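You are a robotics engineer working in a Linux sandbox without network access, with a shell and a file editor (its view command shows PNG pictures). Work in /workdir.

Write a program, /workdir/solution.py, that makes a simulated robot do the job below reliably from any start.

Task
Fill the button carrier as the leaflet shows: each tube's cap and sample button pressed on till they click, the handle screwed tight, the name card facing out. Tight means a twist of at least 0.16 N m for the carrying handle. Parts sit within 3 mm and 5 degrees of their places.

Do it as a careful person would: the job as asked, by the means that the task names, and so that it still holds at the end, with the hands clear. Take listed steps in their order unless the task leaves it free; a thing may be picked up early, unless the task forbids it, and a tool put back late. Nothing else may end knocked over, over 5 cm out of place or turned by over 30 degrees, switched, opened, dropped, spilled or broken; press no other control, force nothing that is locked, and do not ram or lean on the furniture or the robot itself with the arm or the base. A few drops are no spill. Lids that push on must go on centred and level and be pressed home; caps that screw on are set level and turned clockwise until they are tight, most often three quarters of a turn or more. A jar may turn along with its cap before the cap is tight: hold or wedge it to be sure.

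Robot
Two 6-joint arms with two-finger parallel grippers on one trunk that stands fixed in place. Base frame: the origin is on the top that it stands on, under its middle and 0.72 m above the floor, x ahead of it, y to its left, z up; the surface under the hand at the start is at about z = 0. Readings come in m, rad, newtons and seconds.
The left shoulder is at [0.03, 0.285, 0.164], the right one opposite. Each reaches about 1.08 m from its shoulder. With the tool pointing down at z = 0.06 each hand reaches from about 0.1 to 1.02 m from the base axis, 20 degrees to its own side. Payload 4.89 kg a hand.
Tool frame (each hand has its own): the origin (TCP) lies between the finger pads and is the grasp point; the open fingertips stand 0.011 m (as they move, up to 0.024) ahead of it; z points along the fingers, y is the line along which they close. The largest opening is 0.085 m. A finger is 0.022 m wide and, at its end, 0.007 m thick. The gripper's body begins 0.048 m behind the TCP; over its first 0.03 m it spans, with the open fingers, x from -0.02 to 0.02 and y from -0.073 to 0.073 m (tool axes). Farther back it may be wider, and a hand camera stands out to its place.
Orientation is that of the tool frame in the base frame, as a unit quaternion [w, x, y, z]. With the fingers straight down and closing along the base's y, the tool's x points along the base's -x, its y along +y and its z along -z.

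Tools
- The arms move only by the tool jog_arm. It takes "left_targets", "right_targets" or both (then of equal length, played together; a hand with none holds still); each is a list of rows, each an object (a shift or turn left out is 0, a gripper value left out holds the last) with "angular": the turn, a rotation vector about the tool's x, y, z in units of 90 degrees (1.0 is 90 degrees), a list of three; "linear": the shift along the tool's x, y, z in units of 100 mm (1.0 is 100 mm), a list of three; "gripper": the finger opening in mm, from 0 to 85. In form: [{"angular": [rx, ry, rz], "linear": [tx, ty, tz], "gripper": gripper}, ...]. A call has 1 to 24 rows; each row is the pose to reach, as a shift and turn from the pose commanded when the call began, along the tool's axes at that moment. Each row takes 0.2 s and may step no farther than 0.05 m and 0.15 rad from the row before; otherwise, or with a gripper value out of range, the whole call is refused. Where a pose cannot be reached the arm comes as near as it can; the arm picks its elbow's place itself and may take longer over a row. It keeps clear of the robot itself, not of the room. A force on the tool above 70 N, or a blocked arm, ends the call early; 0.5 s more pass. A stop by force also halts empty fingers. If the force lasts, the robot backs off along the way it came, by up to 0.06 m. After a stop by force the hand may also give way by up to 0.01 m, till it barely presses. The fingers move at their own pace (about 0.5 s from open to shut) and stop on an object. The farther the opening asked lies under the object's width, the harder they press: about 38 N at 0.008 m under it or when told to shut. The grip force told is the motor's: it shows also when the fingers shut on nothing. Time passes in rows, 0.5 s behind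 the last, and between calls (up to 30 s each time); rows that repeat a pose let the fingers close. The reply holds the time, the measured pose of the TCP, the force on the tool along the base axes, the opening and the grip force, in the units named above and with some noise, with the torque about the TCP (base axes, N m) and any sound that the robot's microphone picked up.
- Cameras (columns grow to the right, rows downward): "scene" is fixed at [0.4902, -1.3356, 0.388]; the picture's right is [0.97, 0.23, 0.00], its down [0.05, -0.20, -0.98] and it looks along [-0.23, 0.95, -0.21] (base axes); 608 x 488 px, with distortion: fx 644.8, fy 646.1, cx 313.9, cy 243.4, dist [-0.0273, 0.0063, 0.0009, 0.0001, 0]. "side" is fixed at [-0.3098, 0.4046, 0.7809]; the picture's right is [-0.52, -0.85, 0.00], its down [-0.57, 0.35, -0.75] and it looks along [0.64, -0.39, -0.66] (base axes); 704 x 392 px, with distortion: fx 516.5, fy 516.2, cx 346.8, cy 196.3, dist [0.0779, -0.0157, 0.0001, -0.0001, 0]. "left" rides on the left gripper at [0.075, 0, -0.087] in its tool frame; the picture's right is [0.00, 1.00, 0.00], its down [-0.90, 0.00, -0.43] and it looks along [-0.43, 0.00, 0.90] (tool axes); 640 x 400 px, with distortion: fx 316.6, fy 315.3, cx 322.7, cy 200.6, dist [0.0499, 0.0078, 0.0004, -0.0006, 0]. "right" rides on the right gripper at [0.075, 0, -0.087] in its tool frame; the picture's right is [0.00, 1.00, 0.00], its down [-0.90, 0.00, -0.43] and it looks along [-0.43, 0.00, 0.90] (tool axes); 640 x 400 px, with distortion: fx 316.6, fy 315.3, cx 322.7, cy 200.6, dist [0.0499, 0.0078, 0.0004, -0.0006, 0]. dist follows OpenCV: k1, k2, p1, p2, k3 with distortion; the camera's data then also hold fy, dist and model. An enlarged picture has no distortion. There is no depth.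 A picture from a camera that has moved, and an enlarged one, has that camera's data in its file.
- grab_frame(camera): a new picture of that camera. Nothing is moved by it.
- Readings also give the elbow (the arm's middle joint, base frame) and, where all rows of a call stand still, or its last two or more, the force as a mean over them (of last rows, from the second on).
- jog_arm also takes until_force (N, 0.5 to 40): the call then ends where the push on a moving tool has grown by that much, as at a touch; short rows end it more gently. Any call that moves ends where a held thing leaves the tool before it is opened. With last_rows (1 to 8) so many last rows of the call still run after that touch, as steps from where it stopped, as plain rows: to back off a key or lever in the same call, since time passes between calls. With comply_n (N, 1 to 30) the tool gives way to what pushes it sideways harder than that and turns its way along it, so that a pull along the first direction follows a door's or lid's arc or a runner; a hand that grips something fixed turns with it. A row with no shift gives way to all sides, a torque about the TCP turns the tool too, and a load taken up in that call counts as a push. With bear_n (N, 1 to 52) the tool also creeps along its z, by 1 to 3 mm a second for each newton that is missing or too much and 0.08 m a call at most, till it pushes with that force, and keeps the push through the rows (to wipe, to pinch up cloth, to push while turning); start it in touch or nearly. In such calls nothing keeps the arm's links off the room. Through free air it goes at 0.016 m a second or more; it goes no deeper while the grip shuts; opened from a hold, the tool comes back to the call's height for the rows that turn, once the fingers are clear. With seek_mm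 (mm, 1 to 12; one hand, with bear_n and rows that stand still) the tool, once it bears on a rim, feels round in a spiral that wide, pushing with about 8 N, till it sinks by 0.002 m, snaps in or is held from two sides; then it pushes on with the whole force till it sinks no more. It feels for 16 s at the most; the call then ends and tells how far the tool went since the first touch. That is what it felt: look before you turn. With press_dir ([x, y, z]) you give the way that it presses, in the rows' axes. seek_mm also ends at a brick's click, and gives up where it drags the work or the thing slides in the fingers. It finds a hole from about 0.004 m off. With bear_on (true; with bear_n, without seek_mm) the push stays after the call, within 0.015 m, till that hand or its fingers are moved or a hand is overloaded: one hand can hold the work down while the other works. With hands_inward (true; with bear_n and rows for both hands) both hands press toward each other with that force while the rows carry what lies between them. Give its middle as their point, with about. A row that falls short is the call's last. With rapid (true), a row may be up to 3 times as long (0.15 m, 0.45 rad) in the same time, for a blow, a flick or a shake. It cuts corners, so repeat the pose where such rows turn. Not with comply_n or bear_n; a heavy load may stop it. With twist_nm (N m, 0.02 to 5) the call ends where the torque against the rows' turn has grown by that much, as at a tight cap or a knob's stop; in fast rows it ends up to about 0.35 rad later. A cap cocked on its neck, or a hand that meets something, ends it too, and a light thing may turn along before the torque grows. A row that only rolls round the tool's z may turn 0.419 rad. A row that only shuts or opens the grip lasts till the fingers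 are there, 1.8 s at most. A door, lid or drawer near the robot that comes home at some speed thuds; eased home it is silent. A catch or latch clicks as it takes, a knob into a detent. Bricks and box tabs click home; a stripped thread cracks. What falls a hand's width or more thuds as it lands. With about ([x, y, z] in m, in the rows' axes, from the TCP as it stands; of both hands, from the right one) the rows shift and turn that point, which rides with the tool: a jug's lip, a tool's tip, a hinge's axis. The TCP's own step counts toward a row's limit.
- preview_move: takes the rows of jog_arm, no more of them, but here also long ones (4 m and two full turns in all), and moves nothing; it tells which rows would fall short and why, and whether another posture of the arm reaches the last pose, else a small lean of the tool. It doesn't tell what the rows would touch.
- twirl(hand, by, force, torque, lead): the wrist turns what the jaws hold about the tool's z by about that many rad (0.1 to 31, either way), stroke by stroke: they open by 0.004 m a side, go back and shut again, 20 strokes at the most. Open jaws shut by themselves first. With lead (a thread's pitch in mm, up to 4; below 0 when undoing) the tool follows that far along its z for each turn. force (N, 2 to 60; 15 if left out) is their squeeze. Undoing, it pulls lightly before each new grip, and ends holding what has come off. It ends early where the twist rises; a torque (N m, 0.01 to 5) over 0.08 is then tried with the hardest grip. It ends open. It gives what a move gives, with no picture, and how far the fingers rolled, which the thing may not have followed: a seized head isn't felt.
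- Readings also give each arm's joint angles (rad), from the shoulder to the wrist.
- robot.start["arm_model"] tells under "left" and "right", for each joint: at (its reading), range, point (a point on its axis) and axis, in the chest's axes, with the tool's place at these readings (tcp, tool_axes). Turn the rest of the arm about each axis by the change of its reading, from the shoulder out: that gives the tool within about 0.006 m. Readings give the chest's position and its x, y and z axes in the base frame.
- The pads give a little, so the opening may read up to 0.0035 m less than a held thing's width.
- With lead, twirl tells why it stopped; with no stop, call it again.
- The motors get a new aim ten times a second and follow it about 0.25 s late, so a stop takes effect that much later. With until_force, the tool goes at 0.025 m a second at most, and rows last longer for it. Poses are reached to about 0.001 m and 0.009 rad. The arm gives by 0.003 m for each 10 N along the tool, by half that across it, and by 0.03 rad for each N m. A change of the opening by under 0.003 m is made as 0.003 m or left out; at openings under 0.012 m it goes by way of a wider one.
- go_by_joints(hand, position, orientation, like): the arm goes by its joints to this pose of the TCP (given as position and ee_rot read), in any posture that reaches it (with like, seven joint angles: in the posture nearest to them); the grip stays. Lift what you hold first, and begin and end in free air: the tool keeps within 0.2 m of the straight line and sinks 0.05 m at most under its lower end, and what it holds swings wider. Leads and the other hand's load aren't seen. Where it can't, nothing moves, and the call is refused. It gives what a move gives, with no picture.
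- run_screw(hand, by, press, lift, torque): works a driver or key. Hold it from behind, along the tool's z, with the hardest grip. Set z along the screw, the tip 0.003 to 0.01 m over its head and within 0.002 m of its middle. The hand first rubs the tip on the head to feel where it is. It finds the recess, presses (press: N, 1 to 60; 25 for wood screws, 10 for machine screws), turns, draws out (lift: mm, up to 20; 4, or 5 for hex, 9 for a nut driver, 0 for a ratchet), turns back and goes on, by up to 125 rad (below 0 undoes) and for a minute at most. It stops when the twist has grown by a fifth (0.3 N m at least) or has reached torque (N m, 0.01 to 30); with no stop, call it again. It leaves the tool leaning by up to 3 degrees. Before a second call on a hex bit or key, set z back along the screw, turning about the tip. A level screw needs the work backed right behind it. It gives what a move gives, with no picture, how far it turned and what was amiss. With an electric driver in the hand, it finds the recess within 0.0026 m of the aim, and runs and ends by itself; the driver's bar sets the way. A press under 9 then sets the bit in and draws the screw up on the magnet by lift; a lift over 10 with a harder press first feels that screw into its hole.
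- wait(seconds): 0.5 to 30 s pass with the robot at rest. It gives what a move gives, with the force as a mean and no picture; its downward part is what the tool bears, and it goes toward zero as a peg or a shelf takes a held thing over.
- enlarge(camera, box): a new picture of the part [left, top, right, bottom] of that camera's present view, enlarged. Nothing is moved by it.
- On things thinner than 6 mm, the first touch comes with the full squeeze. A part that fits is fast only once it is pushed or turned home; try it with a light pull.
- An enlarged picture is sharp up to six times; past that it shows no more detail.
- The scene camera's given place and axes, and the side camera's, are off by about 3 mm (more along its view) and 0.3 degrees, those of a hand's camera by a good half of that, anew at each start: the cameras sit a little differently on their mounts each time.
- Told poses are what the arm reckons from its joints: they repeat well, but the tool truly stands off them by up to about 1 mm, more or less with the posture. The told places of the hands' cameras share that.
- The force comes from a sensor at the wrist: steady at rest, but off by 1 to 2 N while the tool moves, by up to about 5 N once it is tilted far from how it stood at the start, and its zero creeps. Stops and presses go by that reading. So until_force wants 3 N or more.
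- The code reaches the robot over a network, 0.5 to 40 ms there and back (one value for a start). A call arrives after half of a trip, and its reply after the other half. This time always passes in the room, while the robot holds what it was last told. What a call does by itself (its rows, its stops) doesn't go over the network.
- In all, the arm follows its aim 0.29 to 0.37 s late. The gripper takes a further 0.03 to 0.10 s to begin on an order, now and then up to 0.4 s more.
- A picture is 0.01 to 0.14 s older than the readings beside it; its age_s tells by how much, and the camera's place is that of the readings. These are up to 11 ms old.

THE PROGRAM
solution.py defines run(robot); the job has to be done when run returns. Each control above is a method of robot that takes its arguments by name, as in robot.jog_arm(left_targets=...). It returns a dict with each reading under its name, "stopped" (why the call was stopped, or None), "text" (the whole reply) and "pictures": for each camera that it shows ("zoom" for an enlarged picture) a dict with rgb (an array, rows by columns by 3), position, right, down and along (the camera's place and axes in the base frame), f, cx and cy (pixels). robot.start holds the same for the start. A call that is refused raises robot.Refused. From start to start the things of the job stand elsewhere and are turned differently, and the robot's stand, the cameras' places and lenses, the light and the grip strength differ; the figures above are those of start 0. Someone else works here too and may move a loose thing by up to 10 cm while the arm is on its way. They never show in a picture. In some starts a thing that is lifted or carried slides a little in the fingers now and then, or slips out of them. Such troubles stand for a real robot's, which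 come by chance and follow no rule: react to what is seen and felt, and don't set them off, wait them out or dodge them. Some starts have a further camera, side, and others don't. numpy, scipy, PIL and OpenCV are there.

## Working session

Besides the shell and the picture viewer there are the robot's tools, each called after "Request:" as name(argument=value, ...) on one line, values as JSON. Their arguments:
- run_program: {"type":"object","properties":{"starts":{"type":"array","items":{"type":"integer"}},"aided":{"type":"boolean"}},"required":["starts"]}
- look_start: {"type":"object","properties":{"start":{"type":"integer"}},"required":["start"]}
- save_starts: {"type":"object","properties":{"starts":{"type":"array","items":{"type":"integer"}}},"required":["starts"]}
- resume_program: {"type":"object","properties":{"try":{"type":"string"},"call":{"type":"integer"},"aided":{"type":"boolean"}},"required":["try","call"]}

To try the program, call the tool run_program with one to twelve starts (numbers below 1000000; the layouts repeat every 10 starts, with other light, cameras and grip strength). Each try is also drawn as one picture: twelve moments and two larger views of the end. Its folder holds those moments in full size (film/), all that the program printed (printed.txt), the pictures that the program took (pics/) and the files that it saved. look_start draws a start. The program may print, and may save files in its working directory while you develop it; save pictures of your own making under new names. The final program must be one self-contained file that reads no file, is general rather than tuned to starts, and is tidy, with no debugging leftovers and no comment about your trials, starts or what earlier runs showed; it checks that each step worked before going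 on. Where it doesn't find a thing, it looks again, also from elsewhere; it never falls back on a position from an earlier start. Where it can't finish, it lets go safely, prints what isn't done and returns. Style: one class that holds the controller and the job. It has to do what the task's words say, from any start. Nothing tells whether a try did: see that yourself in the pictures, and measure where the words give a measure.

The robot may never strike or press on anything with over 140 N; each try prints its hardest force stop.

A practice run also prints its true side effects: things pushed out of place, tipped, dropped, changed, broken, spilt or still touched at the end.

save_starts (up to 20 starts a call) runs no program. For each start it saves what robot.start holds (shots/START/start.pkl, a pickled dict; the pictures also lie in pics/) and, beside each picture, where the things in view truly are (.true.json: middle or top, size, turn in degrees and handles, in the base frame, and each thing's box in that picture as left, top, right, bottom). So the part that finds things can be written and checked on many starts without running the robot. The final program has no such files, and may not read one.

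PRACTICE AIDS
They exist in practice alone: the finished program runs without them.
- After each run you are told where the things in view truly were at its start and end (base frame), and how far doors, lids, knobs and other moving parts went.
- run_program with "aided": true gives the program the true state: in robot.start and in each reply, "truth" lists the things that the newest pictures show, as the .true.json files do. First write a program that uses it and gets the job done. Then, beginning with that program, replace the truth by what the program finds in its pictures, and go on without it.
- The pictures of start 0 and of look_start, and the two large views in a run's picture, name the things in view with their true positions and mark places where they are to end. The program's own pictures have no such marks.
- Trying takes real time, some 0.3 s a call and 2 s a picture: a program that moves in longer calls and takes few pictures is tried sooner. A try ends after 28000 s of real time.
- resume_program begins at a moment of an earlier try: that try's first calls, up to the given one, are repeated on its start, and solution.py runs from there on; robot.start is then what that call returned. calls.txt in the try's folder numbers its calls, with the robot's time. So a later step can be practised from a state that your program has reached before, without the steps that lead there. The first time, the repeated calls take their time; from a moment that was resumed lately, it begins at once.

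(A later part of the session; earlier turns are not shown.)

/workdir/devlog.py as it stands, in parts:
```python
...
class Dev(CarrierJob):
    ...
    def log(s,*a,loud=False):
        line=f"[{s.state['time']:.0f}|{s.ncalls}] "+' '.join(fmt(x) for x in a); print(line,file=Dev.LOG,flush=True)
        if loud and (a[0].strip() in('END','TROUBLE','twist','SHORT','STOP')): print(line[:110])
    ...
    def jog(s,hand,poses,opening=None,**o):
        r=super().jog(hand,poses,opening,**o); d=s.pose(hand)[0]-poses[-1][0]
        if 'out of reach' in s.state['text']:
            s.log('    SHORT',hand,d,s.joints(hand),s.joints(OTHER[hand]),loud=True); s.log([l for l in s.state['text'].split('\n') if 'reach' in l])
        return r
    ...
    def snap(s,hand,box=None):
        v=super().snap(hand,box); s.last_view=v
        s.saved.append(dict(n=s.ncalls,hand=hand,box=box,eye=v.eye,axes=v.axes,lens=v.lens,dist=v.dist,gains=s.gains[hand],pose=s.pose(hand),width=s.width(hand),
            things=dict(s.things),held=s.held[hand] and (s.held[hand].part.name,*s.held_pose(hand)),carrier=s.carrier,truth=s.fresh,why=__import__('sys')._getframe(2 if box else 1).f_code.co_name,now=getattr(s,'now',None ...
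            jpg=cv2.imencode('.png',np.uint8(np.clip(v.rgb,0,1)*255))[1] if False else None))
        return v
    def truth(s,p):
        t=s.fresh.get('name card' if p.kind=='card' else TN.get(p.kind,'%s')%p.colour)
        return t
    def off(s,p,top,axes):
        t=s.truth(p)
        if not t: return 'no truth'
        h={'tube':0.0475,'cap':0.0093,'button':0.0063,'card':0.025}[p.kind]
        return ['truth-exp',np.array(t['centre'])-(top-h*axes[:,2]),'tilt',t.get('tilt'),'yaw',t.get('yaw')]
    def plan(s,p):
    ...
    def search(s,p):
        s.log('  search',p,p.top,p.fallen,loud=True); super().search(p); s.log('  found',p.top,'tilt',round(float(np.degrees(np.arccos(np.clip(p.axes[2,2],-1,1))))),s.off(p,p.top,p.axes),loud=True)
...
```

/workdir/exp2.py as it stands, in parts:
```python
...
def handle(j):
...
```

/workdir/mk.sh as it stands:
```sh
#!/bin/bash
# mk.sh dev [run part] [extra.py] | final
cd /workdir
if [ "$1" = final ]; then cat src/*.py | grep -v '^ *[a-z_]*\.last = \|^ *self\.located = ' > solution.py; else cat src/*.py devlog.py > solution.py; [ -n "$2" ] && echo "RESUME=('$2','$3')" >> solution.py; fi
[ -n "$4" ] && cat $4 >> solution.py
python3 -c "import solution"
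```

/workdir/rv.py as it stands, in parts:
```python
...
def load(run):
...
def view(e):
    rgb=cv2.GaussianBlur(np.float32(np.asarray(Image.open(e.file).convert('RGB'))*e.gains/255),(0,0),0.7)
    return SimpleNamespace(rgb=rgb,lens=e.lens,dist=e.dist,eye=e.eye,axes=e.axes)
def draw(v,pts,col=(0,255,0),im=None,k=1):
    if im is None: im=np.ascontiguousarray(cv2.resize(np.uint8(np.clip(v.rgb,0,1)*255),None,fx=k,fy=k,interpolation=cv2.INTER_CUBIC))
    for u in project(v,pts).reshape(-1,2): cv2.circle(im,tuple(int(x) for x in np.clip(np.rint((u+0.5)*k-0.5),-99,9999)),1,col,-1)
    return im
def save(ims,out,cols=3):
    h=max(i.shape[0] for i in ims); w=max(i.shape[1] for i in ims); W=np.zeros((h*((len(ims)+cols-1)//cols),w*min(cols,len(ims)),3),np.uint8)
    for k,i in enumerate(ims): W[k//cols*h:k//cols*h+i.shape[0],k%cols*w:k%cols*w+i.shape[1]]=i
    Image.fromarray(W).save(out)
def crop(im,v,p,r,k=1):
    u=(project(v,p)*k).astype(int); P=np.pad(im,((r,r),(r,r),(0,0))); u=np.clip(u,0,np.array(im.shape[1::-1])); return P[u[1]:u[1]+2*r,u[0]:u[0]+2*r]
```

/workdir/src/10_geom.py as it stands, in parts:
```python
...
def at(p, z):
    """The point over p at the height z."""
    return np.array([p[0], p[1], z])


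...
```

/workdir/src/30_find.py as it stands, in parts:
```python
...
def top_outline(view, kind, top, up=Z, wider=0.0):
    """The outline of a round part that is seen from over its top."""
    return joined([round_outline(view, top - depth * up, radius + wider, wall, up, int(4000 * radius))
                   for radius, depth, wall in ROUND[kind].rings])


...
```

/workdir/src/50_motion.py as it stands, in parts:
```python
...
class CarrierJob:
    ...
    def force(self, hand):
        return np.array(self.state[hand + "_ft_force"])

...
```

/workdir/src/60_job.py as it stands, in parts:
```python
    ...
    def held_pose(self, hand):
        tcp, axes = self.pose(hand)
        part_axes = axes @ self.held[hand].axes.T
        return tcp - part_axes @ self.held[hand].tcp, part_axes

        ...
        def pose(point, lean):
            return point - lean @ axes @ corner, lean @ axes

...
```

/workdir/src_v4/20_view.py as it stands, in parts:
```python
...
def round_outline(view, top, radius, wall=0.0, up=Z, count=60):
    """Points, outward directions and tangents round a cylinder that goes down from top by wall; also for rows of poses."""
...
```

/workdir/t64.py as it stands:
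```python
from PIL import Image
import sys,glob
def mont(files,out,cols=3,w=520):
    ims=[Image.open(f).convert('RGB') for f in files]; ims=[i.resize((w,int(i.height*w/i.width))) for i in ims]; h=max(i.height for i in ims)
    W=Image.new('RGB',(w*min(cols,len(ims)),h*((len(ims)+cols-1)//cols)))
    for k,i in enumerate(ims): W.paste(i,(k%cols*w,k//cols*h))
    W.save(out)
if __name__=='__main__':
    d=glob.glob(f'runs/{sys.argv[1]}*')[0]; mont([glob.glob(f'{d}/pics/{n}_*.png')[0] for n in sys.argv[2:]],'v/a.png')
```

```bash
cd /workdir; for f in runs/0[234]*/log.txt; do awk -v f=$(basename $(dirname $f)) '/FIT/{p=$3" "$4} / hold /{ if (match($0,/tilt [0-9]+/)) {t=substr($0,RSTART+5,RLENGTH-5)+0; n++; if(t>=3) print f,p,$0}}' $f; done | sed 's/truth-exp //; s/  */ /g' | cut -c1-150; cat runs/0[234]*/log.txt | grep -c " hold .*tilt"
```

```text
022_start34 card [874|423] hold 0.002 25.3 moved (0.0 0.0 0.0) dr 0.07776 [0.6167 3.027] [(0.3 -1.0 -0.6) tilt 6 yaw -90]
025_start40 pink cap [239|126] hold 0.0355 26.6 moved (0.0 0.0 0.0) dr -0.01406 [0.45 2.334] [(-4.5 -2.8 11.6) tilt 157 yaw -74]
025_start40 pink cap [276|157] hold 0.0355 26.5 moved (-2.8 2.3 -0.0) dr 0.02511 [0.5667 2.612] [(-5.0 -2.5 11.4) tilt 159 yaw -73]
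026_start47 card [877|428] hold 0.0019 31.7 moved (0.0 0.0 0.0) dr 0.09298 [0.5 2.817] [(-0.6 1.9 -3.3) tilt 5 yaw -90]
029_start30 blue tube [429|186] hold 0.0288 31.4 moved (-0.3 -0.0 -2.5) 2.577 [(-4.5 -1.2 1.9) tilt 8 yaw 85]
029_start30 blue tube [623|282] hold 0.0288 31 moved (0.0 0.0 0.0) 1.4 [(-2.6 -1.1 1.3) tilt 6 yaw 79]
029_start30 blue tube [717|335] hold 0.0288 30.5 moved (0.3 -0.6 12.0) 1.617 [(0.8 -5.4 9.2) tilt 15 yaw 85]
029_start30 orange tube [851|391] hold 0.0288 30.7 moved (-1.6 -0.3 -1.4) 2.09 [(1.4 3.0 2.0) tilt 7 yaw 76]
029_start30 orange tube [1014|469] hold 0.0288 31.4 moved (0.2 -0.7 13.0) 1.449 [(1.5 -5.5 7.6) tilt 15 yaw 75]
029_start30 purple cap [2202|1090] hold 0.0364 30.7 moved (0.5 -0.3 1.5) 2.667 [(0.5 1.0 -1.4) tilt 6 yaw -146]
029_start30 purple cap [2297|1143] hold 0.0364 31 moved (-0.5 -0.3 2.0) 2.594 [(0.1 0.3 -2.6) tilt 7 yaw 173]
029_start31 pink tube [284|100] hold 0.0288 22.6 moved (0.1 0.9 0.6) 1.732 [(0.8 -2.0 -2.6) tilt 18 yaw 118]
029_start31 pink tube [410|166] hold 0.0288 22.5 moved (1.3 0.6 -3.4) 2.457 [(-0.7 -1.4 4.7) tilt 7 yaw -158]
029_start31 teal tube [574|257] hold 0.0288 22.1 moved (-0.0 0.9 -1.5) 1.848 [(1.3 -2.3 4.3) tilt 8 yaw -71]
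029_start31 teal tube [726|334] hold 0.0288 22.7 moved (0.0 0.3 -3.5) 4.023 [(1.8 0.8 19.3) tilt 24 yaw -80]
029_start31 yellow cap [1088|505] hold 0.0371 23.1 moved (-0.5 -0.0 0.0) 2.665 [(0.0 -0.3 -1.0) tilt 7 yaw -100]
032_start55 card [1280|541] hold 0.0019 26.8 moved (0.0 0.0 0.0) 2.145 [(-0.2 -1.1 4.4) tilt 7 yaw -91]
032_start57 yellow button [867|388] hold 0.0228 19.4 moved (0.3 0.3 0.4) 1.577 [(1.0 0.5 0.9) tilt 32 yaw 174]
032_start59 blue button [868|383] hold 0.0227 20.7 moved (2.6 0.3 -2.7) 1.865 [(-0.4 -0.4 -0.2) tilt 4 yaw 117]
032_start59 blue button [997|447] hold 0.0227 21 moved (0.6 -0.6 -1.4) 1.949 [(-0.4 -0.1 0.3) tilt 3 yaw -103]
042_start68 orange tube [248|110] hold 0.0284 23.1 moved (0.4 0.7 16.0) 1.867 [(23.1 -5.9 -1.3) tilt 46 yaw 150]
042_start68 orange tube [495|208] hold 0.0284 22.5 moved (0.0 0.0 0.0) 1.385 [(15.9 -3.7 6.7) tilt 50 yaw -31]
586
```

```bash
cd /workdir; ls runs/042_start68*/film; for n in 28 48 58 8 18; do for f in runs/0[234]*_start$n/log.txt; do [ -f $f ] && (echo $f; grep -A6 "FIT .* tube" $f | grep -v fingers | tail -6| cut -c1-140); done; done; python3 t64.py 042_start68 136 246 247 252
```

```text
00_0s.png
01_57s.png
02_119s.png
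03_223s.png
04_362s.png
05_581s.png
06_856s.png
07_1058s.png
08_1306s.png
09_1727s.png
10_2139s.png
11_2545s.png
runs/025_start48/log.txt
[186|93] FIT orange tube
[186|93]   plan left cost 0.6768 tilt 0 (0.0 0.0 -8.3) 0.2
[190|95]   spot (2.9 1.3 0.0) [0.7583 3.497] [truth-exp (1.0 0.1 0.5) tilt 0 yaw -111]
[205|102]   hold 0.0288 21.2 moved (-1.1 0.4 0.0) dr -0.1221 [0.775 2.4] [truth-exp (0.5 0.1 0.6) tilt 0 yaw 159]
[205|103]   seat (117.3 6.9 103.0) (-0.7 -0.3 0.0) [0.3304 1.681]
[210|105]   lower -0.2031 (0.6 0.2 -0.2) (1.90 0.30 0.80) True
runs/032_start58/log.txt
[224|99] FIT orange tube
[224|99]   plan left True cost 0.6716 tilt 0 (0.0 0.0 -8.3) 0.4
[228|101]   spot (0.9 1.0 0.0) [0.8095 2.968] [truth-exp (0.7 -0.2 0.5) tilt 0 yaw -111]
[253|109]   seat (118.8 7.3 103.0) (-0.1 -0.3 0.0) [0.3902 2.428]
[253|110]   hold 0.0288 24.7 moved (-0.5 0.3 -0.5) 2.004 [truth-exp (0.1 0.2 0.5) tilt 0 yaw 159]
[259|112]   lower 0.3011 (0.1 -0.5 0.3) (0.50 -0.50 2.00) True
```

View /workdir/v/a.png

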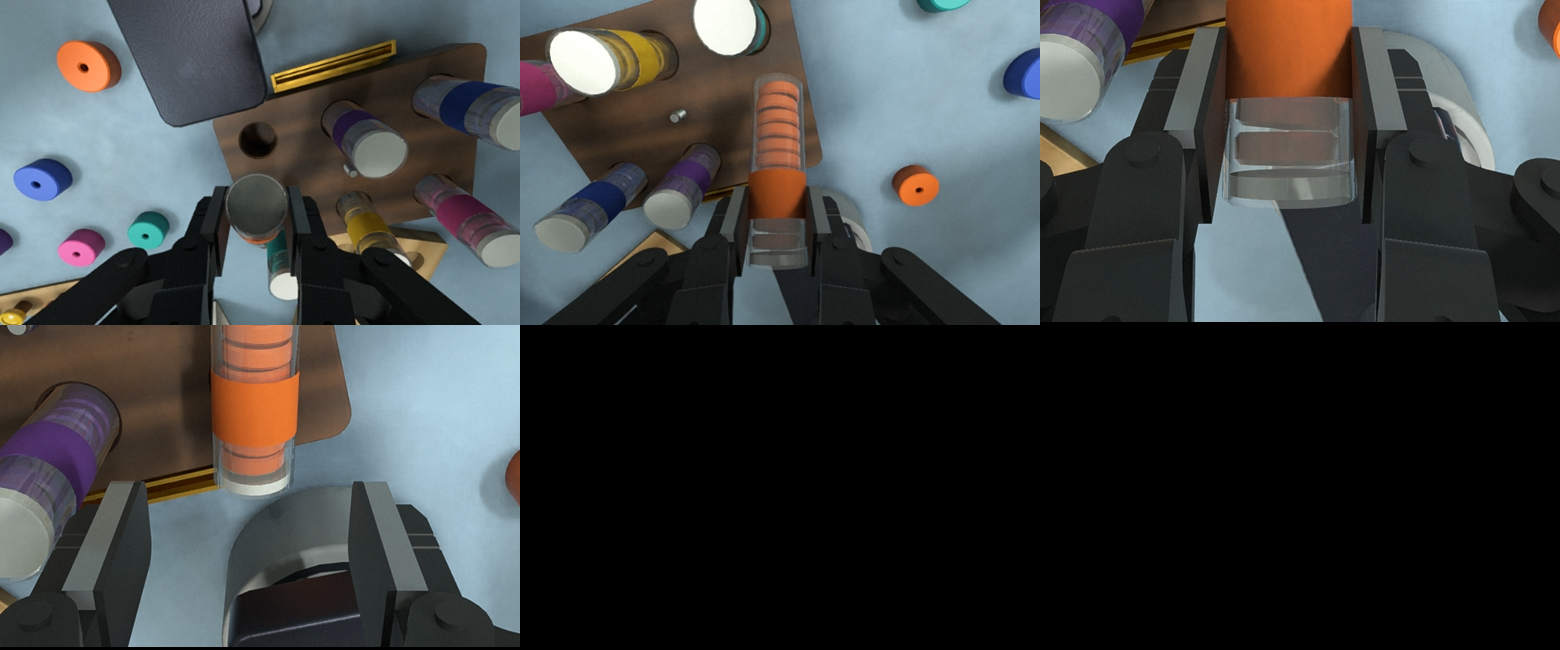

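```bash
cd /workdir; cat > x_way.py <<'E'
def follow(s,hand,poses,opening=None,**o):
    if not s.held[hand] or len(poses)<30: return CarrierJob.follow(s,hand,poses,opening,**o)
    for first in range(0,len(poses),22):
        for t,ax in poses[first:first+22]: s.log('row',t)
        s.jog(hand,poses[first:first+22]); s.log(s.state['text'][:600]); s.snap(hand)
        s.log('END',s.pose(hand)[0],s.force(hand),s.off(s.held[hand].part,*s.held_pose(hand)),loud=True)
    raise SystemError('enough')
Dev.follow=follow
_r=run_
def run_(robot):
    try: _r(robot)
    except SystemError: pass
E
./mk.sh dev 042_start68 orange_tube x_way.py
```

```text
(no output)
```

Request:
resume_program(try="042_start68", call=98, aided=true)

```text
start 68: the program ran to its end; ended at 247 s after 14 calls; force stops 0; side effects: tubes orange is still touched; picture: runs/043_start68/film.png
truly, at the start (base frame, m): pink button tube middle [0.257, 0.397, 0.053], turned -111.0 degrees; yellow button tube middle [0.299, 0.309, 0.053], turned -111.0 degrees; teal button tube middle [0.233, 0.334, 0.053], turned -111.0 degrees; blue button tube middle [0.346, 0.437, 0.053], turned -111.0 degrees; purple button tube middle [0.281, 0.461, 0.053], turned -111.0 degrees; orange button tube middle [0.323, 0.373, 0.053], turned -111.0 degrees; name card middle [-0.051, 0.285, 0.033], turned -63.0 degrees; pink cap middle [0.194, -0.211, 0.01], turned 171.0 degrees; pink sample button middle [0.262, -0.222, 0.018], turned 177.0 degrees; yellow cap middle [0.015, -0.306, 0.01], turned 162.0 degrees; yellow sample button middle [0.257, -0.322, 0.018], turned 177.0 degrees; teal cap middle [0.192, -0.134, 0.01], turned -174.0 degrees; teal sample button middle [0.264, -0.173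, 0.018], turned 177.0 degrees; blue cap middle [0.111, -0.199, 0.01], turned -150.0 degrees; blue sample button middle [0.255, -0.372, 0.018], turned 177.0 degrees; purple cap middle [0.163, -0.299, 0.01], turned 170.0 degrees
truly, at the end (base frame, m): pink button tube middle [0.202, 0.142, 0.056], turned -111.0 degrees; yellow button tube middle [0.202, 0.075, 0.056], turned -112.0 degrees; teal button tube middle [0.202, 0.007, 0.056], turned -131.0 degrees; blue button tube middle [0.118, 0.143, 0.056], turned 174.0 degrees; purple button tube middle [0.117, 0.075, 0.056], turned 145.0 degrees; orange button tube middle [0.141, 0.001, 0.101], turned 150.0 degrees; name card middle [-0.051, 0.285, 0.033], turned -63.0 degrees; pink cap middle [0.194, -0.211, 0.01], turned 171.0 degrees; pink sample button middle [0.262, -0.222, 0.018], turned 177.0 degrees; yellow cap middle [0.015, -0.306, 0.01], turned 162.0 degrees; yellow sample button middle [0.257, -0.322, 0.018], turned 177.0 degrees; teal cap middle [0.192, -0.134, 0.01], turned -174.0 degrees; teal sample button middle [0.264, -0.173, 0.018], turned 177.0 degrees; blue cap middle [0.111, -0.199, 0.01], turned -150.0 degrees; blue sample button middle [0.255, -0.372, 0.018], turned 177.0 degrees; purple cap middle [0.163, -0.299, 0.01], turned 170.0 degrees
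[239|106] END (379.7 226.9 96.6) (1.90 2.00 2.70) [truth-exp (10.9 15.5 -4.8) tilt 33 yaw -137]
[244|108] END (162.1 -32.5 143.1) (600.0 100.0 -700.0) [truth-exp (22.8 -6.4 -0.3) tilt 46 yaw 150]
[247|110] END (117.0 6.3 141.4) (0.60 0.20 -1.00) [truth-exp (23.7 -5.5 -0.6) tilt 46 yaw 150]
```

```bash
cd /workdir; head -50 runs/043_start68/log.txt | cut -c1-220; python3 - <<'E'
import glob
from t64 import mont
F=sorted(glob.glob('runs/043_start68/pics/*left.png')); print(F)
mont(F[-3:],'v/a.png',3,520)
E
```

```text
[219|98] FIT orange tube
[219|98]   plan left True cost 0.6711 tilt 0 (0.0 0.0 -8.3) 0.2
[223|100]   spot (1.3 1.4 -0.0) [0.8952 3.347] [truth-exp (0.3 0.7 0.5) tilt 0 yaw -111]
[230|104]     fingers 22 28.8 23
[230|104] row (323.1 372.0 93.3)
[230|104] row (323.1 372.0 96.2)
[230|104] row (323.1 372.0 101.1)
[230|104] row (323.1 372.0 107.7)
[230|104] row (323.2 371.9 114.0)
[230|104] row (324.0 371.5 117.1)
[230|104] row (325.3 370.8 119.3)
[230|104] row (327.3 369.6 121.1)
[230|104] row (331.4 367.3 122.3)
[230|104] row (344.7 359.8 122.3)
[230|104] row (359.6 351.5 122.3)
[230|104] row (375.5 342.5 122.3)
[230|104] row (382.0 338.9 120.8)
[230|104] row (384.7 337.3 117.6)
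[230|104] row (385.8 336.7 106.9)
[230|104] row (386.4 334.8 99.9)
[230|104] row (387.5 330.7 96.9)
[230|104] row (392.4 313.3 96.3)
[230|104] row (399.0 289.8 96.3)
[230|104] row (401.8 269.6 96.3)
[230|104] row (391.7 249.2 96.3)
[230|104] row (379.0 226.6 96.3)
[239|105] time: 238.9
left_position: [0.3797, 0.2269, 0.0966]
left_ee_rot: [0.005, -0.452, 0.892, 0.0]
left_ft_force: [1.9, 2.0, 2.7]
left_torque: [0.05, 0.02, -0.03]
left_grip_width: 0.0284
left_finger_force: 23.1
left_joint angles: [0.18, -0.134, 0.0, 2.389, 2.262, 1.576, 1.119]
left_elbow: [0.0031, 0.4231, 0.5851]
right_position: [0.3109, -0.2025, 0.4991]
right_ee_rot: [-0.001, -0.149, 0.989, 0.001]
right_ft_force: [-1.0, 0.0, -0.7]
right_torque: [0.0, -0.12, -0.01]
right_grip_width: 0.0448
right_finger_force: 0.2
right_joint angles: [0.298, -0.349, 0.0, 1.449, 1.1, 1.569, -0.002]
right_elbow: [-0.08
[239|106] END (379.7 226.9 96.6) (1.90 2.00 2.70) [truth-exp (10.9 15.5 -4.8) tilt 33 yaw -137]
[239|106] row (366.1 203.8 96.3)
[239|106] row (353.1 180.7 96.3)
[239|106] row (340.0 157.4 96.3)
[239|106] row (326.9 134.1 96.3)
[239|106] row (313.7 110.7 96.3)
[239|106] row (300.6 87.4 96.3)
['runs/043_start68/pics/125_left.png', 'runs/043_start68/pics/136_left.png', 'runs/043_start68/pics/138_left.png', 'runs/043_start68/pics/140_left.png']
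```

View /workdir/v/a.png

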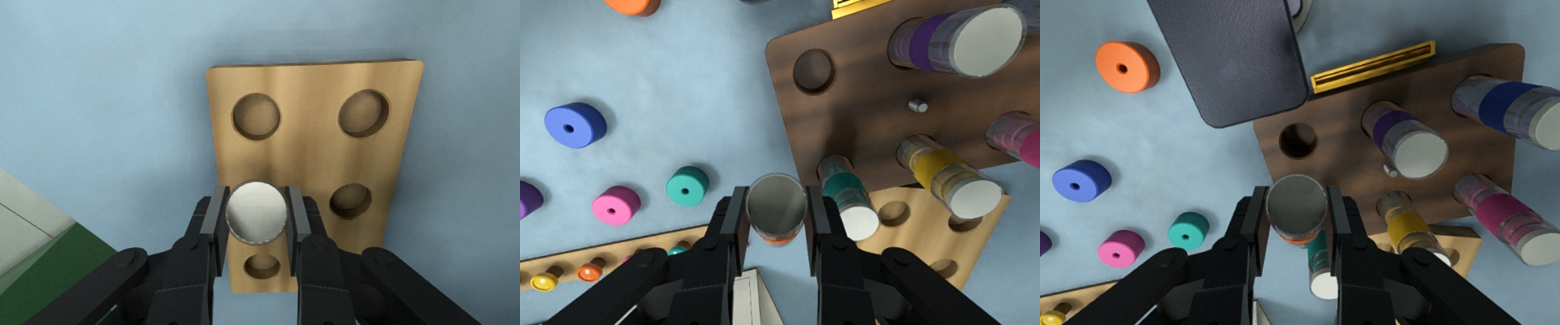

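```bash
cd /workdir; python3 - <<'E'
import glob,re,numpy as np
n={};
for f in sorted(glob.glob('runs/0[234]*/log.txt')):
    p=None; first=True
    for l in open(f):
        if 'FIT' in l: p=l.split('FIT')[1].strip(); first=True
        if 'left the tool' in l: print(f[5:-8],p,'LEFT',re.search(r'row \d+',l).group() if 'row' in l else '', '' if first else '(again)'); first=False
        if ' hold ' in l:
            k=p.split()[-1]; n[k]=n.get(k,0)+1
            m=re.search(r'truth-exp \(([^)]*)\) tilt (\d+)',l); mv=re.search(r'moved \(([^)]*)\)',l)
            d=np.array(m.group(1).split(),float) if m else None; mv=np.array(mv.group(1).split(),float)
            if first and ((d is not None and np.linalg.norm(d)>3.2) or np.linalg.norm(mv)>3): print(f[5:-8],p,'truth',d,m and m.group(2),'seen',mv,l.split()[2])
            first=False
print(n)
E
```

```text
025_start40 purple tube truth [-0.7  1.  -3.4] 0 seen [ 1.3  0.3 -0. ] 0.0285
025_start40 pink cap LEFT row 4 
025_start43 pink tube LEFT row 5 
025_start45 teal tube LEFT row 8 
025_start45 pink button LEFT row 9 
025_start46 orange tube LEFT row 9 
025_start47 orange tube LEFT row 6 
026_start40 purple tube truth [ -0.7   0.2 -12.5] 0 seen [ 4.6  0.9 -0. ] 0.0285
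026_start40 yellow button LEFT row 14 
026_start40 card LEFT row 13 
026_start43 yellow tube LEFT row 22 
026_start43 purple button LEFT row 14 
026_start44 blue cap truth [1.  0.6 4.9] 0 seen [-4.   0.4  0. ] 0.0357
026_start44 yellow button LEFT row 22 
026_start45 blue button LEFT row 7 
026_start46 handle LEFT row 7 
026_start47 orange button LEFT row 7 
026_start47 card truth [-0.6  1.9 -3.3] 5 seen [0. 0. 0.] 0.0019
027_start1 None LEFT row 17 
027_start1 None LEFT row 4 (again)
029_start30 blue tube truth [-4.5 -1.2  1.9] 8 seen [-0.3 -0.  -2.5] 0.0288
029_start30 orange tube truth [1.4 3.  2. ] 7 seen [-1.6 -0.3 -1.4] 0.0288
029_start31 pink tube truth [ 0.8 -2.  -2.6] 18 seen [0.1 0.9 0.6] 0.0288
029_start31 teal tube truth [ 1.3 -2.3  4.3] 8 seen [-0.   0.9 -1.5] 0.0288
032_start55 orange tube truth [ 1.1 -0.4 -2.9] 1 seen [-0.   0.3  3.5] 0.0285
032_start56 orange tube LEFT row 13 
032_start56 purple cap LEFT row 12 
032_start56 card LEFT row 7 
032_start57 blue cap LEFT row 19 
032_start57 yellow button LEFT row 8 
032_start59 blue button LEFT row 22 
034_start53 card LEFT row 7 
042_start60 yellow tube truth [  0.1   0.3 -14.5] 0 seen [-0. -0. 15.] 0.0284
042_start60 orange tube LEFT row 14 
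042_start60 card truth [ 0.3  1.5 -6. ] 0 seen [0. 0. 0.] 0.0019
042_start61 pink tube LEFT row 11 
042_start61 teal tube truth [-7.4  3.4 -9.5] 0 seen [0.5 0.6 1.5] 0.0284
042_start61 purple cap LEFT row 7 
042_start62 yellow tube truth [-3.  14.4 -9.7] 1 seen [-0.3  0.9 -3.5] 0.0269
042_start62 orange cap LEFT row 12 
042_start66 orange tube truth [ 0.5 -0.4 -3.8] 0 seen [-0.5  0.3  4. ] 0.0284
042_start67 teal tube truth [  0.4   0.1 -13.2] 1 seen [ 0.1  0.1 13.5] 0.0284
042_start67 handle LEFT row 15 
042_start68 orange tube truth [23.1 -5.9 -1.3] 46 seen [ 0.4  0.7 16. ] 0.0284
{'button': 188, 'handle': 32, 'card': 33, 'tube': 251, 'cap': 207}
```

```bash
cd /workdir; cat > t66.py <<'E'
from rv import *
ims=[]
for run in ('042_start60','042_start61','042_start67','042_start64'):
    S=load(run); E=[e for e in S if e.why=='sight_seat' and e.now=='handle']
    for e in E[:2]:
        v=view(e); name,top,ax=e.held; print(run,e.n,top*1e3,e.file)
        pts=np.vstack([top_outline(v,'handle',top,ax[:,2])[0],round_outline(v,top-0.12*ax[:,2],0.007,0.021,ax[:,2],24)[0]])
        im=draw(v,pts[::2],k=3); ims.append(crop(im,v,top-0.045*ax[:,2],250,3))
save(ims,'v/a.png',3)
E
cat lib.py | head; python3 t66.py
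```

```text
import glob
_src=''.join(open(f).read() for f in sorted(glob.glob('/workdir/src/*.py')))
exec(compile(_src,'all','exec'))
042_start60 442 [210.4 -23.2 215.4] /workdir/runs/042_start60/pics/494_right.png
042_start60 503 [209.2 -25.  214.6] /workdir/runs/042_start60/pics/558_left.png
042_start61 537 [208.8 -23.8 214.1] /workdir/runs/042_start61/pics/594_right.png
042_start67 471 [209.7  26.1 214.2] /workdir/runs/042_start67/pics/526_right.png
042_start64 397 [161.1  74.1 214.8] /workdir/runs/042_start64/pics/447_left.png
```

View /workdir/v/a.png

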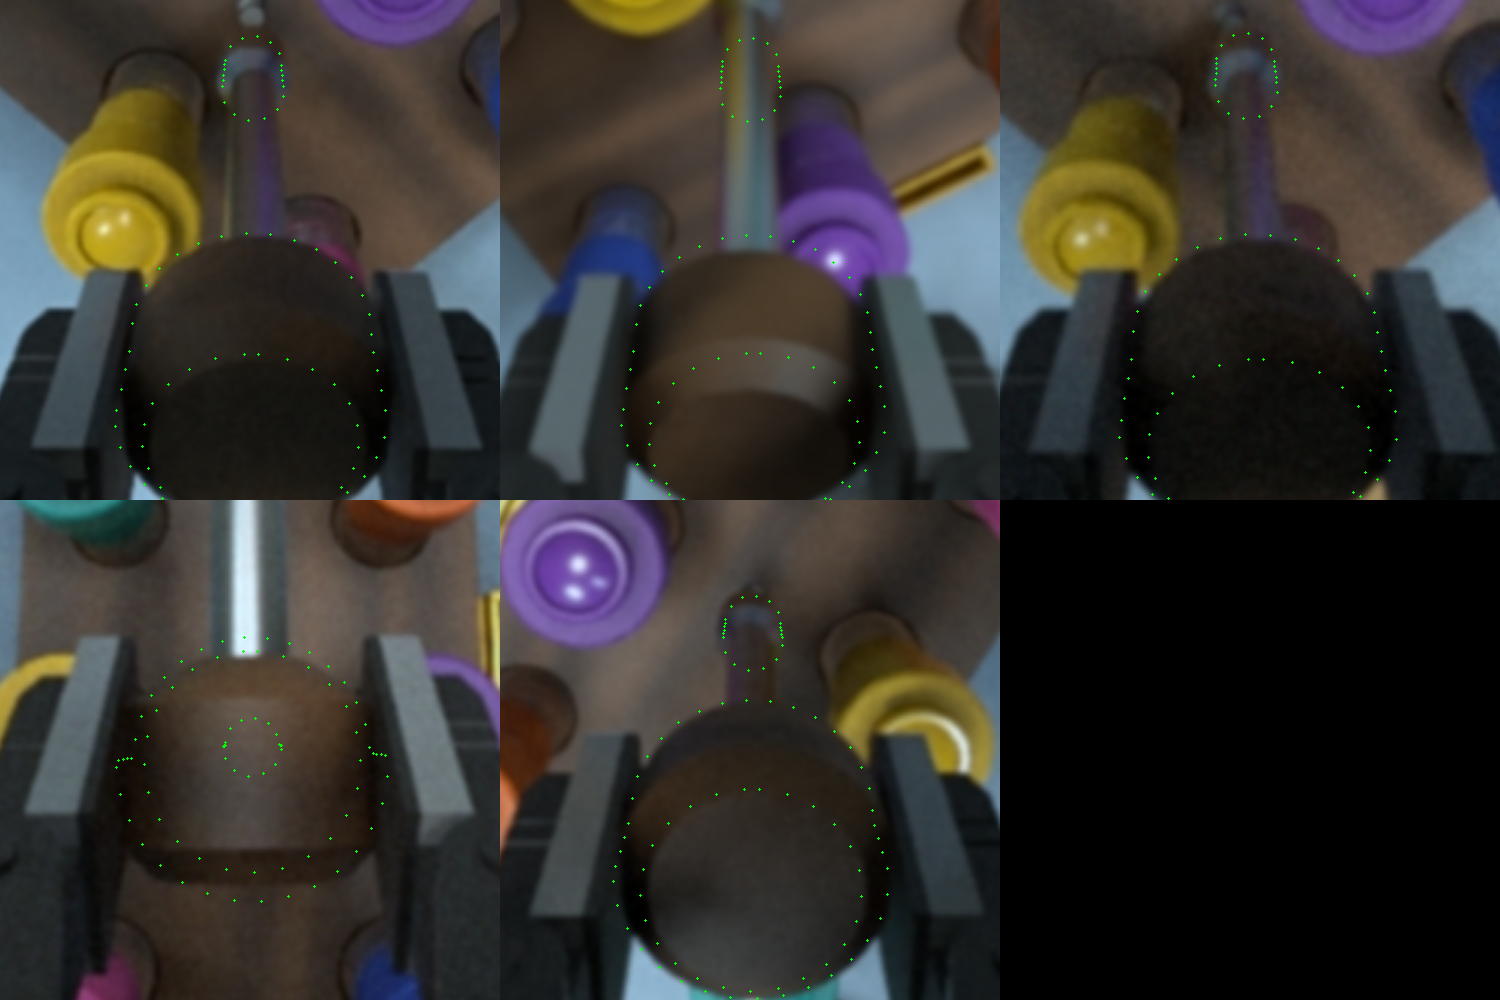

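```bash
cd /workdir; cat > t66.py <<'E'
from rv import *
ims=[]
for run in ('042_start60','042_start61','042_start63','042_start64','042_start65','042_start69'):
    S=load(run); E=[e for e in S if e.why=='sight_seat' and e.now=='handle']
    for e in E[:1]:
        v=view(e); name,top,ax=e.held
        T=[t['centre'] for n,t in e.truth.items() if 'tube' in n]; c=np.mean(T,0); print(run,e.n,top*1e3,len(T),c*1e3,e.carrier*1e3, 'toolx',e.pose[1][:,0])
        c=np.array([0.21,-0.025]) if c[0]>0.18 else np.array([0.16,0.075])
        pts=np.vstack([round_outline(v,at(c,0.044),0.003,0.014,Z,16)[0],round_outline(v,top-0.12*ax[:,2],0.007,0.021,ax[:,2],24)[0]])
        im=draw(v,pts[::2],k=8); ims.append(crop(im,v,top-0.15*ax[:,2],250,8))
save(ims,'v/a.png',3)
E
python3 t66.py; sed -n 440,476p runs/042_start60/calls.txt | tr '\n' ';'
```

```text
042_start60 442 [210.4 -23.2 215.4] 6 [210.  -25.2  56. ] [209.6 -23.1 -12.8] toolx [-0.7 -0.7 -0. ]
042_start61 537 [208.8 -23.8 214.1] 6 [210.  -25.2  56. ] [208.8 -24.5  -8.9] toolx [-0.7 -0.7  0. ]
042_start63 423 [209.4 -23.6 215.3] 6 [210. -25.  56.] [209.9 -23.8  -2.2] toolx [-1.   0.3  0. ]
042_start64 397 [161.1  74.1 214.8] 6 [160.   74.8  56. ] [160.7  74.3   1.3] toolx [-0.5  0.8  0.2]
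042_start65 420 [209.1 -23.  214.5] 6 [210.2 -25.   56. ] [209.5 -22.8  -2.3] toolx [-0.7 -0.7  0. ]
042_start69 429 [209.2 -25.8 214.3] 6 [210.2 -25.   56. ] [210.1 -25.4  -0.8] toolx [-0.7 -0.7 -0. ]
440 924.5 s jog_arm;441 925.7 s jog_arm;442 925.8 s grab_frame;443 926.2 s enlarge;444 928.5 s jog_arm;445 930.0 s jog_arm;446 931.0 s jog_arm;447 932.0 s jog_arm;448 933.5 s jog_arm;449 934.5 s jog_arm;450 935.5 s jog_arm;451 937.1 s jog_arm;452 938.1 s jog_arm;453 939.1 s jog_arm;454 940.6 s jog_arm;455 941.6 s jog_arm;456 942.6 s jog_arm;457 944.1 s jog_arm;458 945.1 s jog_arm;459 946.1 s jog_arm;460 947.6 s jog_arm;461 948.6 s jog_arm;462 949.6 s jog_arm;463 951.2 s jog_arm;464 952.2 s jog_arm;465 953.2 s jog_arm;466 954.7 s jog_arm;467 955.7 s jog_arm;468 956.7 s jog_arm;469 958.2 s jog_arm;470 959.2 s jog_arm;471 960.2 s jog_arm;472 962.6 s jog_arm;473 963.8 s jog_arm;474 965.8 s jog_arm;475 966.9 s jog_arm;476 966.9 s enlarge;
```

View /workdir/v/a.png

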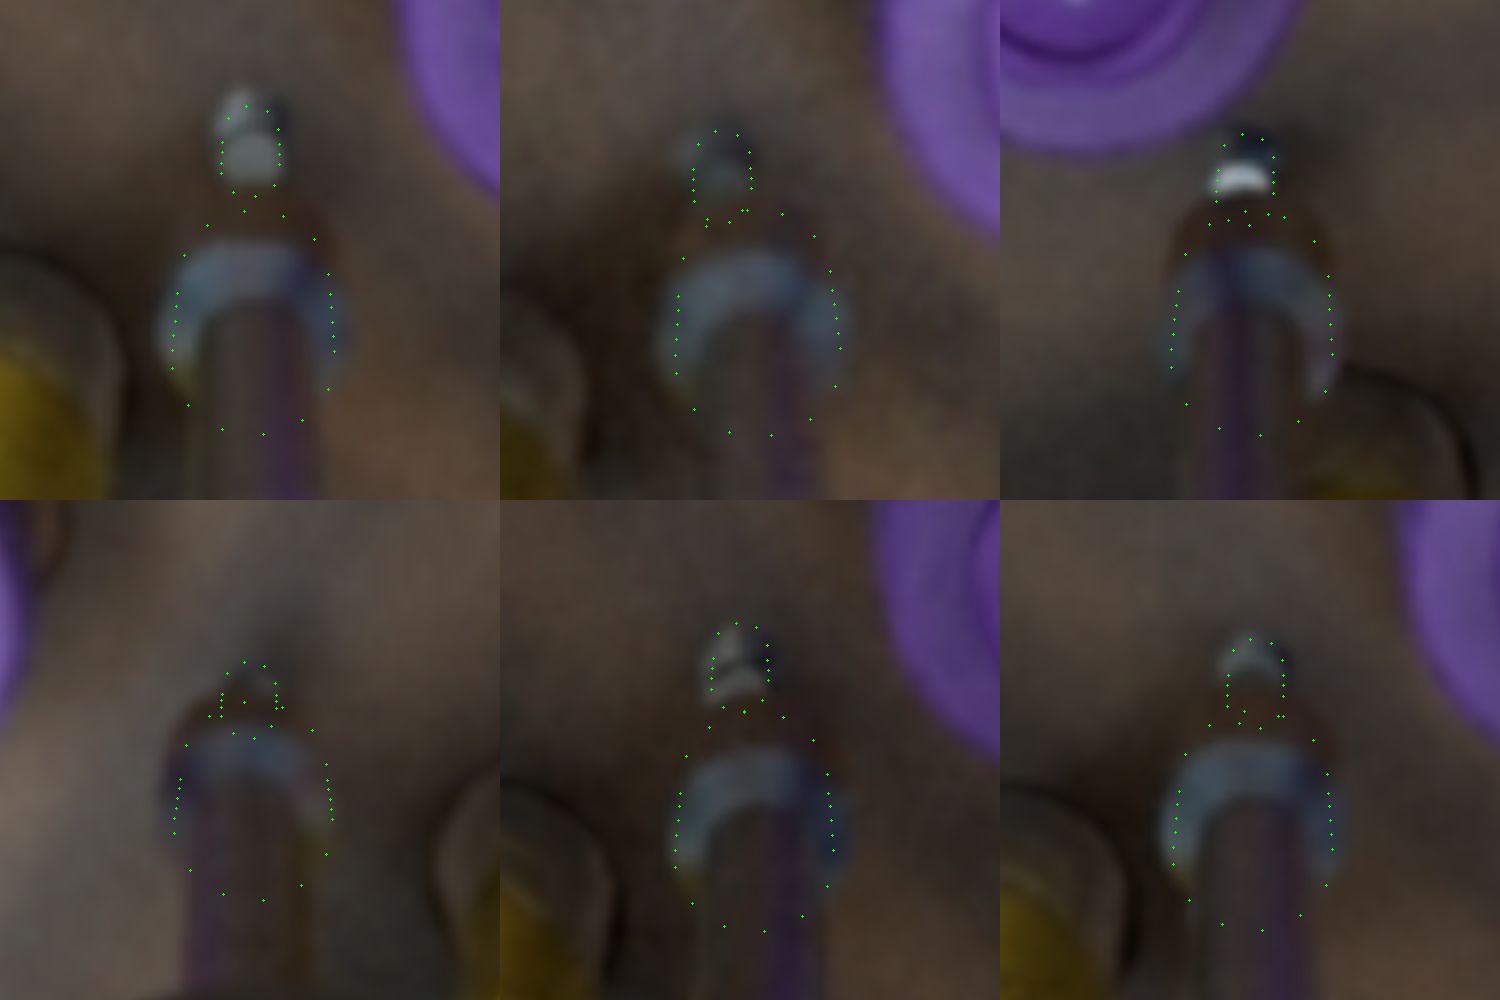

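```bash
cd /workdir; cat > t67.py <<'E'
from rv import *
import sys
ims=[]
for run,lo,hi in (('042_start67',418,437),('042_start60',476,490),('042_start60',510,531)):
    S=load(run); E=[e for e in S if lo<e.n<=hi and e.box]
    print([(e.n,e.why) for e in E])
    for e in E[-3:]:
        v=view(e); ims.append(cv2.resize(np.uint8(np.clip(v.rgb,0,1)*255),(560,350)))
save(ims,'v/a.png',3)
E
python3 t67.py; sed -n '/FIT handle/,$p' runs/026_start46/log.txt | head -12 | cut -c1-140
```

```text
[(420, 'close_views'), (423, 'close_views'), (426, 'close_views'), (430, 'close_views'), (433, 'close_views'), (436, 'close_views')]
[(478, 'close_views'), (480, 'close_views'), (482, 'close_views'), (484, 'close_views'), (487, 'close_views'), (489, 'close_views')]
[(513, 'close_views'), (516, 'close_views'), (520, 'close_views'), (523, 'close_views'), (526, 'close_views'), (530, 'close_views')]
[787|384] FIT handle
[787|384]   plan right cost 0.3366 tilt 0 (0.0 0.0 -0.6) 0.2
[789|385]     fingers 48 48 0
[794|388]   spot (0.9 2.1 0.0) [0.6167 3.773] no truth
[800|391]     fingers 25 31.3 16.8
[804|392]     STOP jog_arm stopped in row 7 (right hand): the held thing left the tool; the commanded pose is now the measured one
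[804|392] TROUBLE the handle is not in the fingers [right (49.2 113.6 190.5) 0.0245]
[804|392]   width 0.0245 0
[804|393]   truth None
[807|395]     fingers 85 85.3 0.1
[812|397]   truth None
[827|405] FIT card
```

View /workdir/v/a.png

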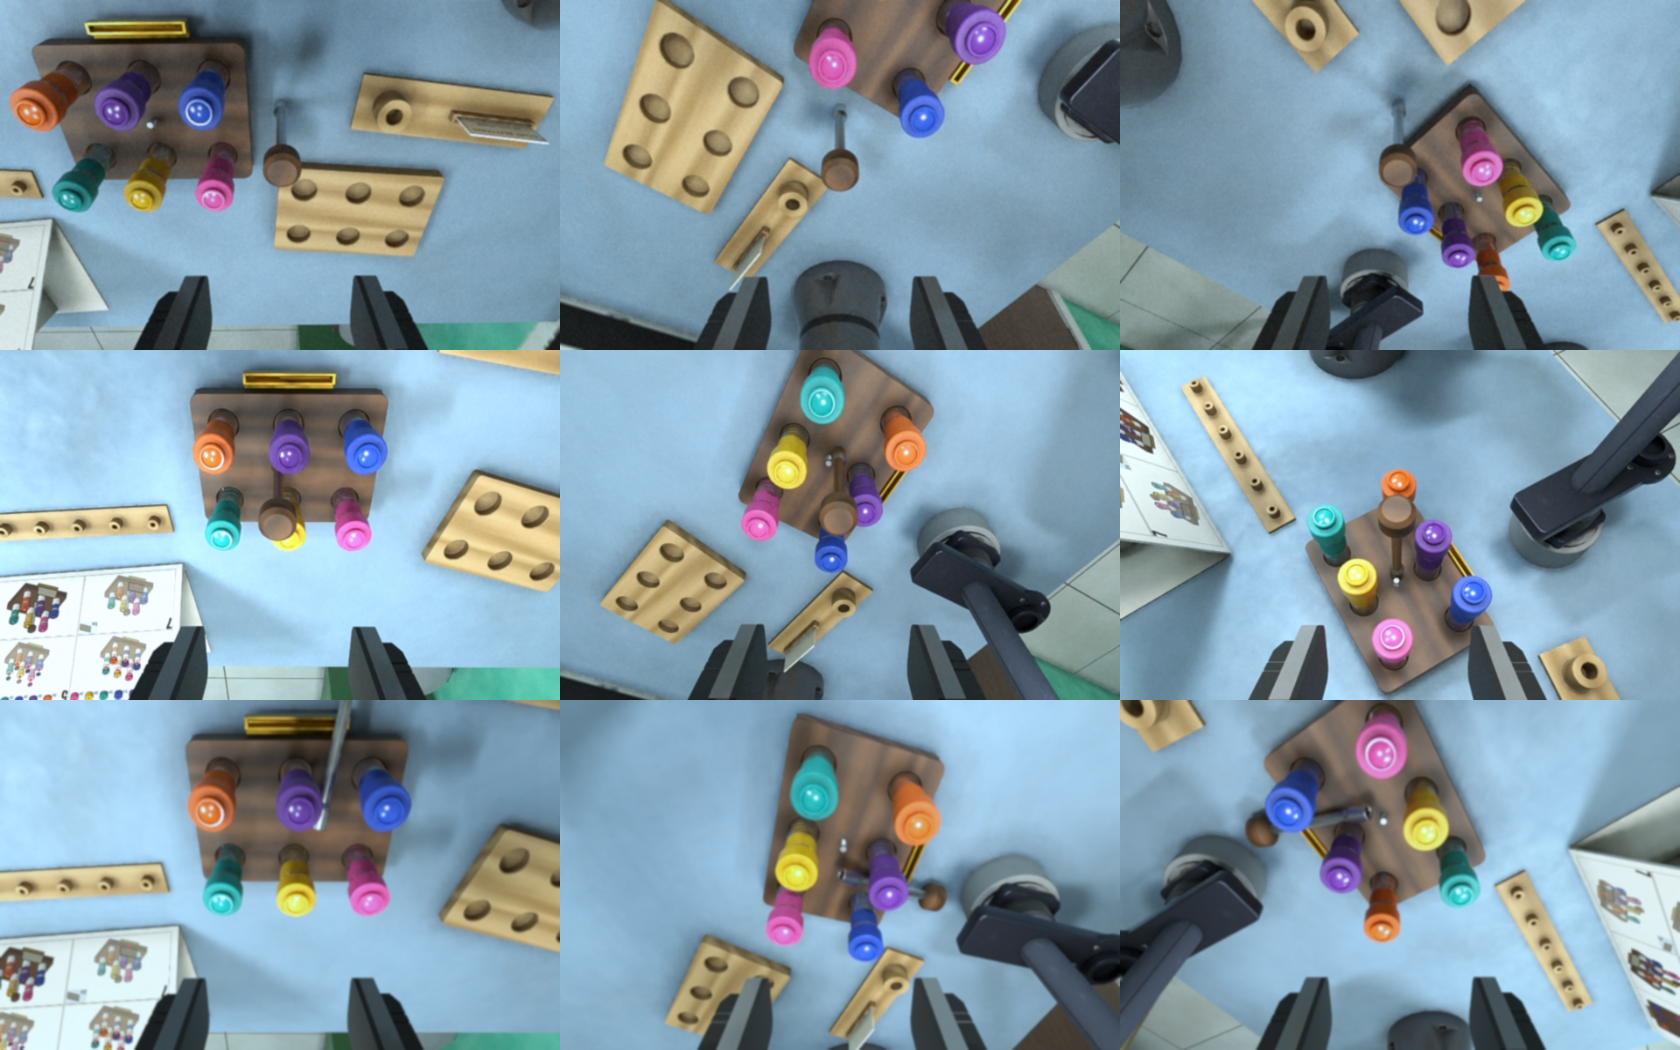

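```bash
cd /workdir; cat t47.py; cat x_drop.py; for f in runs/0[234]*/log.txt; do grep -c "search handle.*True" $f | grep -v '^0' | sed "s|^|$f |"; done; cat > t68.py <<'E'
from rv import *
S=load('042_start67'); E=[e for e in S if 427<e.n<=437 and e.box]; ims=[]
top=np.array([0.2094,0.1694,0.141])
for e in E:
    v=view(e); pts=np.vstack([round_outline(v,top-d*Z,r,w,Z,24)[0] for r,d,w in ((0.0157,0.0035,0.0175),(0.005,0.026,0.092),(0.008,0.121,0.02))])
    im=draw(v,pts,k=4); ims.append(crop(im,v,top-0.06*Z,280,4))
S=load('042_start60'); E=[e for e in S if 520<e.n<=531 and e.box]
for e in E:
    v=view(e); im=draw(v,np.zeros((1,3)),k=3); ims.append(crop(im,v,np.array([0.15,0,0.03]),280,3))
save(ims,'v/a.png',3)
E
python3 t68.py
```

```text
from rv import *
import time,sys
TN={'tube':'%s button tube','cap':'%s cap','button':'%s sample button'}
H={'tube':0.0475,'cap':0.0093,'button':0.0063,'handle':0.07}
def aim(G):
    A=np.zeros((3,3)); b=np.zeros(3)
    for e in G:
        d=unit(e.axes@np.linalg.solve(e.lens,[320,200,1])); M=np.eye(3)-np.outer(d,d); A+=M; b+=M@e.eye
    return np.linalg.solve(A,b)
def groups(runs):
    out=[]
    for run in runs:
        G=[]
        for e in load(run)+[None]:
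            if G and (e is None or e.why!='close_views' or len(G)==3 or e.now!=G[0].now):
                if len(G)==3: out.append((run,G))
                G=[]
            if e is not None and e.why=='close_views' and all(norm(e.eye-o.eye)>0.07 for o in G): G.append(e)
    return out
def one(run,G,ims=None):
    name=G[0].now; k=name.split()[-1]; part=SimpleNamespace(kind=k,colour=name.split()[0] if k!='handle' else None)
    t=next((e.truth[TN[k]%part.colour] for e in G if k in TN and TN[k]%part.colour in e.truth),None)
    V=[view(e) for e in G]; a=aim(G); c=G[0].carrier
    places=(grid_on(at(a,0),0.08,0.004)[:,:,None]+HEIGHTS[:,None]*Z).reshape(-1,3)
    alike=[]
    for kk in TN:
        for e in G:
            o=e.truth.get(TN[kk]%part.colour)
            if o and kk!=k and o['tilt']<10: alike+=part_solids(kk,np.array(o['centre'])+H[kk]*Z,np.eye(3))
    if k=='handle': alike=[solid(at(c,0.015),np.r_[CARRIER_HALF,0.015],axes=turn(Z,c[2]))]
    t0=time.time(); top,ax,sc=fit_fallen(V,part,a,alike,[at(c,0.175)])
    mid=top-H[k]*ax[:,2]
    print(run[-2:],G[0].n,name,'%.2f'%sc,'tilt %.0f'%np.degrees(np.arccos(ax[2,2])),*((t['tilt'],'err',(mid-t['centre'])*1e3,'aim off %.0f'%(1e3*norm((a-t['centre'])[:2]))) if t else (top*1e3,)),'%.0fs'%(time.time()-t0),flush=True)
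    if ims is not None:
        for v in V:
            pts=np.vstack([round_outline(v,top-d*ax[:,2],r,w,ax[:,2],24)[0] for r,d,w,*_ in PIECES[k]])
            ims.append(crop(draw(v,pts,k=1),v,mid,170,1))
if __name__=='__main__':
    for run,G in groups(sys.argv[1:]): one(run,G)

# ---- practice drops: the fingers are opened on purpose part way along a carry
KINDS=globals().get('KINDS',{'tube':2,'cap':2,'handle':1})
class Drop(Dev):
    drops=None
    def follow(s,hand,poses,opening=None,**o):
        if __import__('sys')._getframe(1).f_code.co_name=='pick' and s.held[hand]:
            p=s.held[hand].part
            if s.drops is None:
                R=np.random.default_rng(int(abs(s.carrier[0])*1e7)); s.drops={}
                for k,n in KINDS.items():
                    for c in (R.permutation(list(COLOURS))[:n] if k in COLOURED else [None]*n):
                        s.drops[f"{c or ''} {k}".strip()]=R.uniform(0.25,0.95)
                s.log('DROPS',s.drops,loud=True)
            if p.name in s.drops:
                k=int(s.drops.pop(p.name)*len(poses))
                if not super().follow(hand,poses[:k]): return False
                s.log('  PRACTICE DROP',p,s.held_pose(hand)[0],loud=True)
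                s.jog(hand,poses[k:k+2] or poses[-1:],HOLD[p.kind].width+0.012)
                s.call('wait',seconds=0.5)
                s.set_fingers(hand,max(HOLD[p.kind].width-SQUEEZE,0)); return False
        return super().follow(hand,poses,opening,**o)
def run(robot):
    j=Drop(robot)
    if RESUME:
        vars(j).update(pickle.load(open(glob.glob(f'/workdir/runs/{RESUME[0]}*/**/ck_{RESUME[1]}_*.pkl',recursive=True)[0],'rb')))
    try: j.do(); j.log('END',[p.name for p in j.parts.values() if not p.done],loud=True)
    except Exception: import traceback; traceback.print_exc(file=__import__('sys').stdout)
    finally: pickle.dump(j.saved,open('views.pkl','wb'))
runs/029_start30/log.txt 1
runs/029_start31/log.txt 1
runs/030_start30/log.txt 2
runs/030_start31/log.txt 1
runs/042_start60/log.txt 16
runs/042_start67/log.txt 13
```

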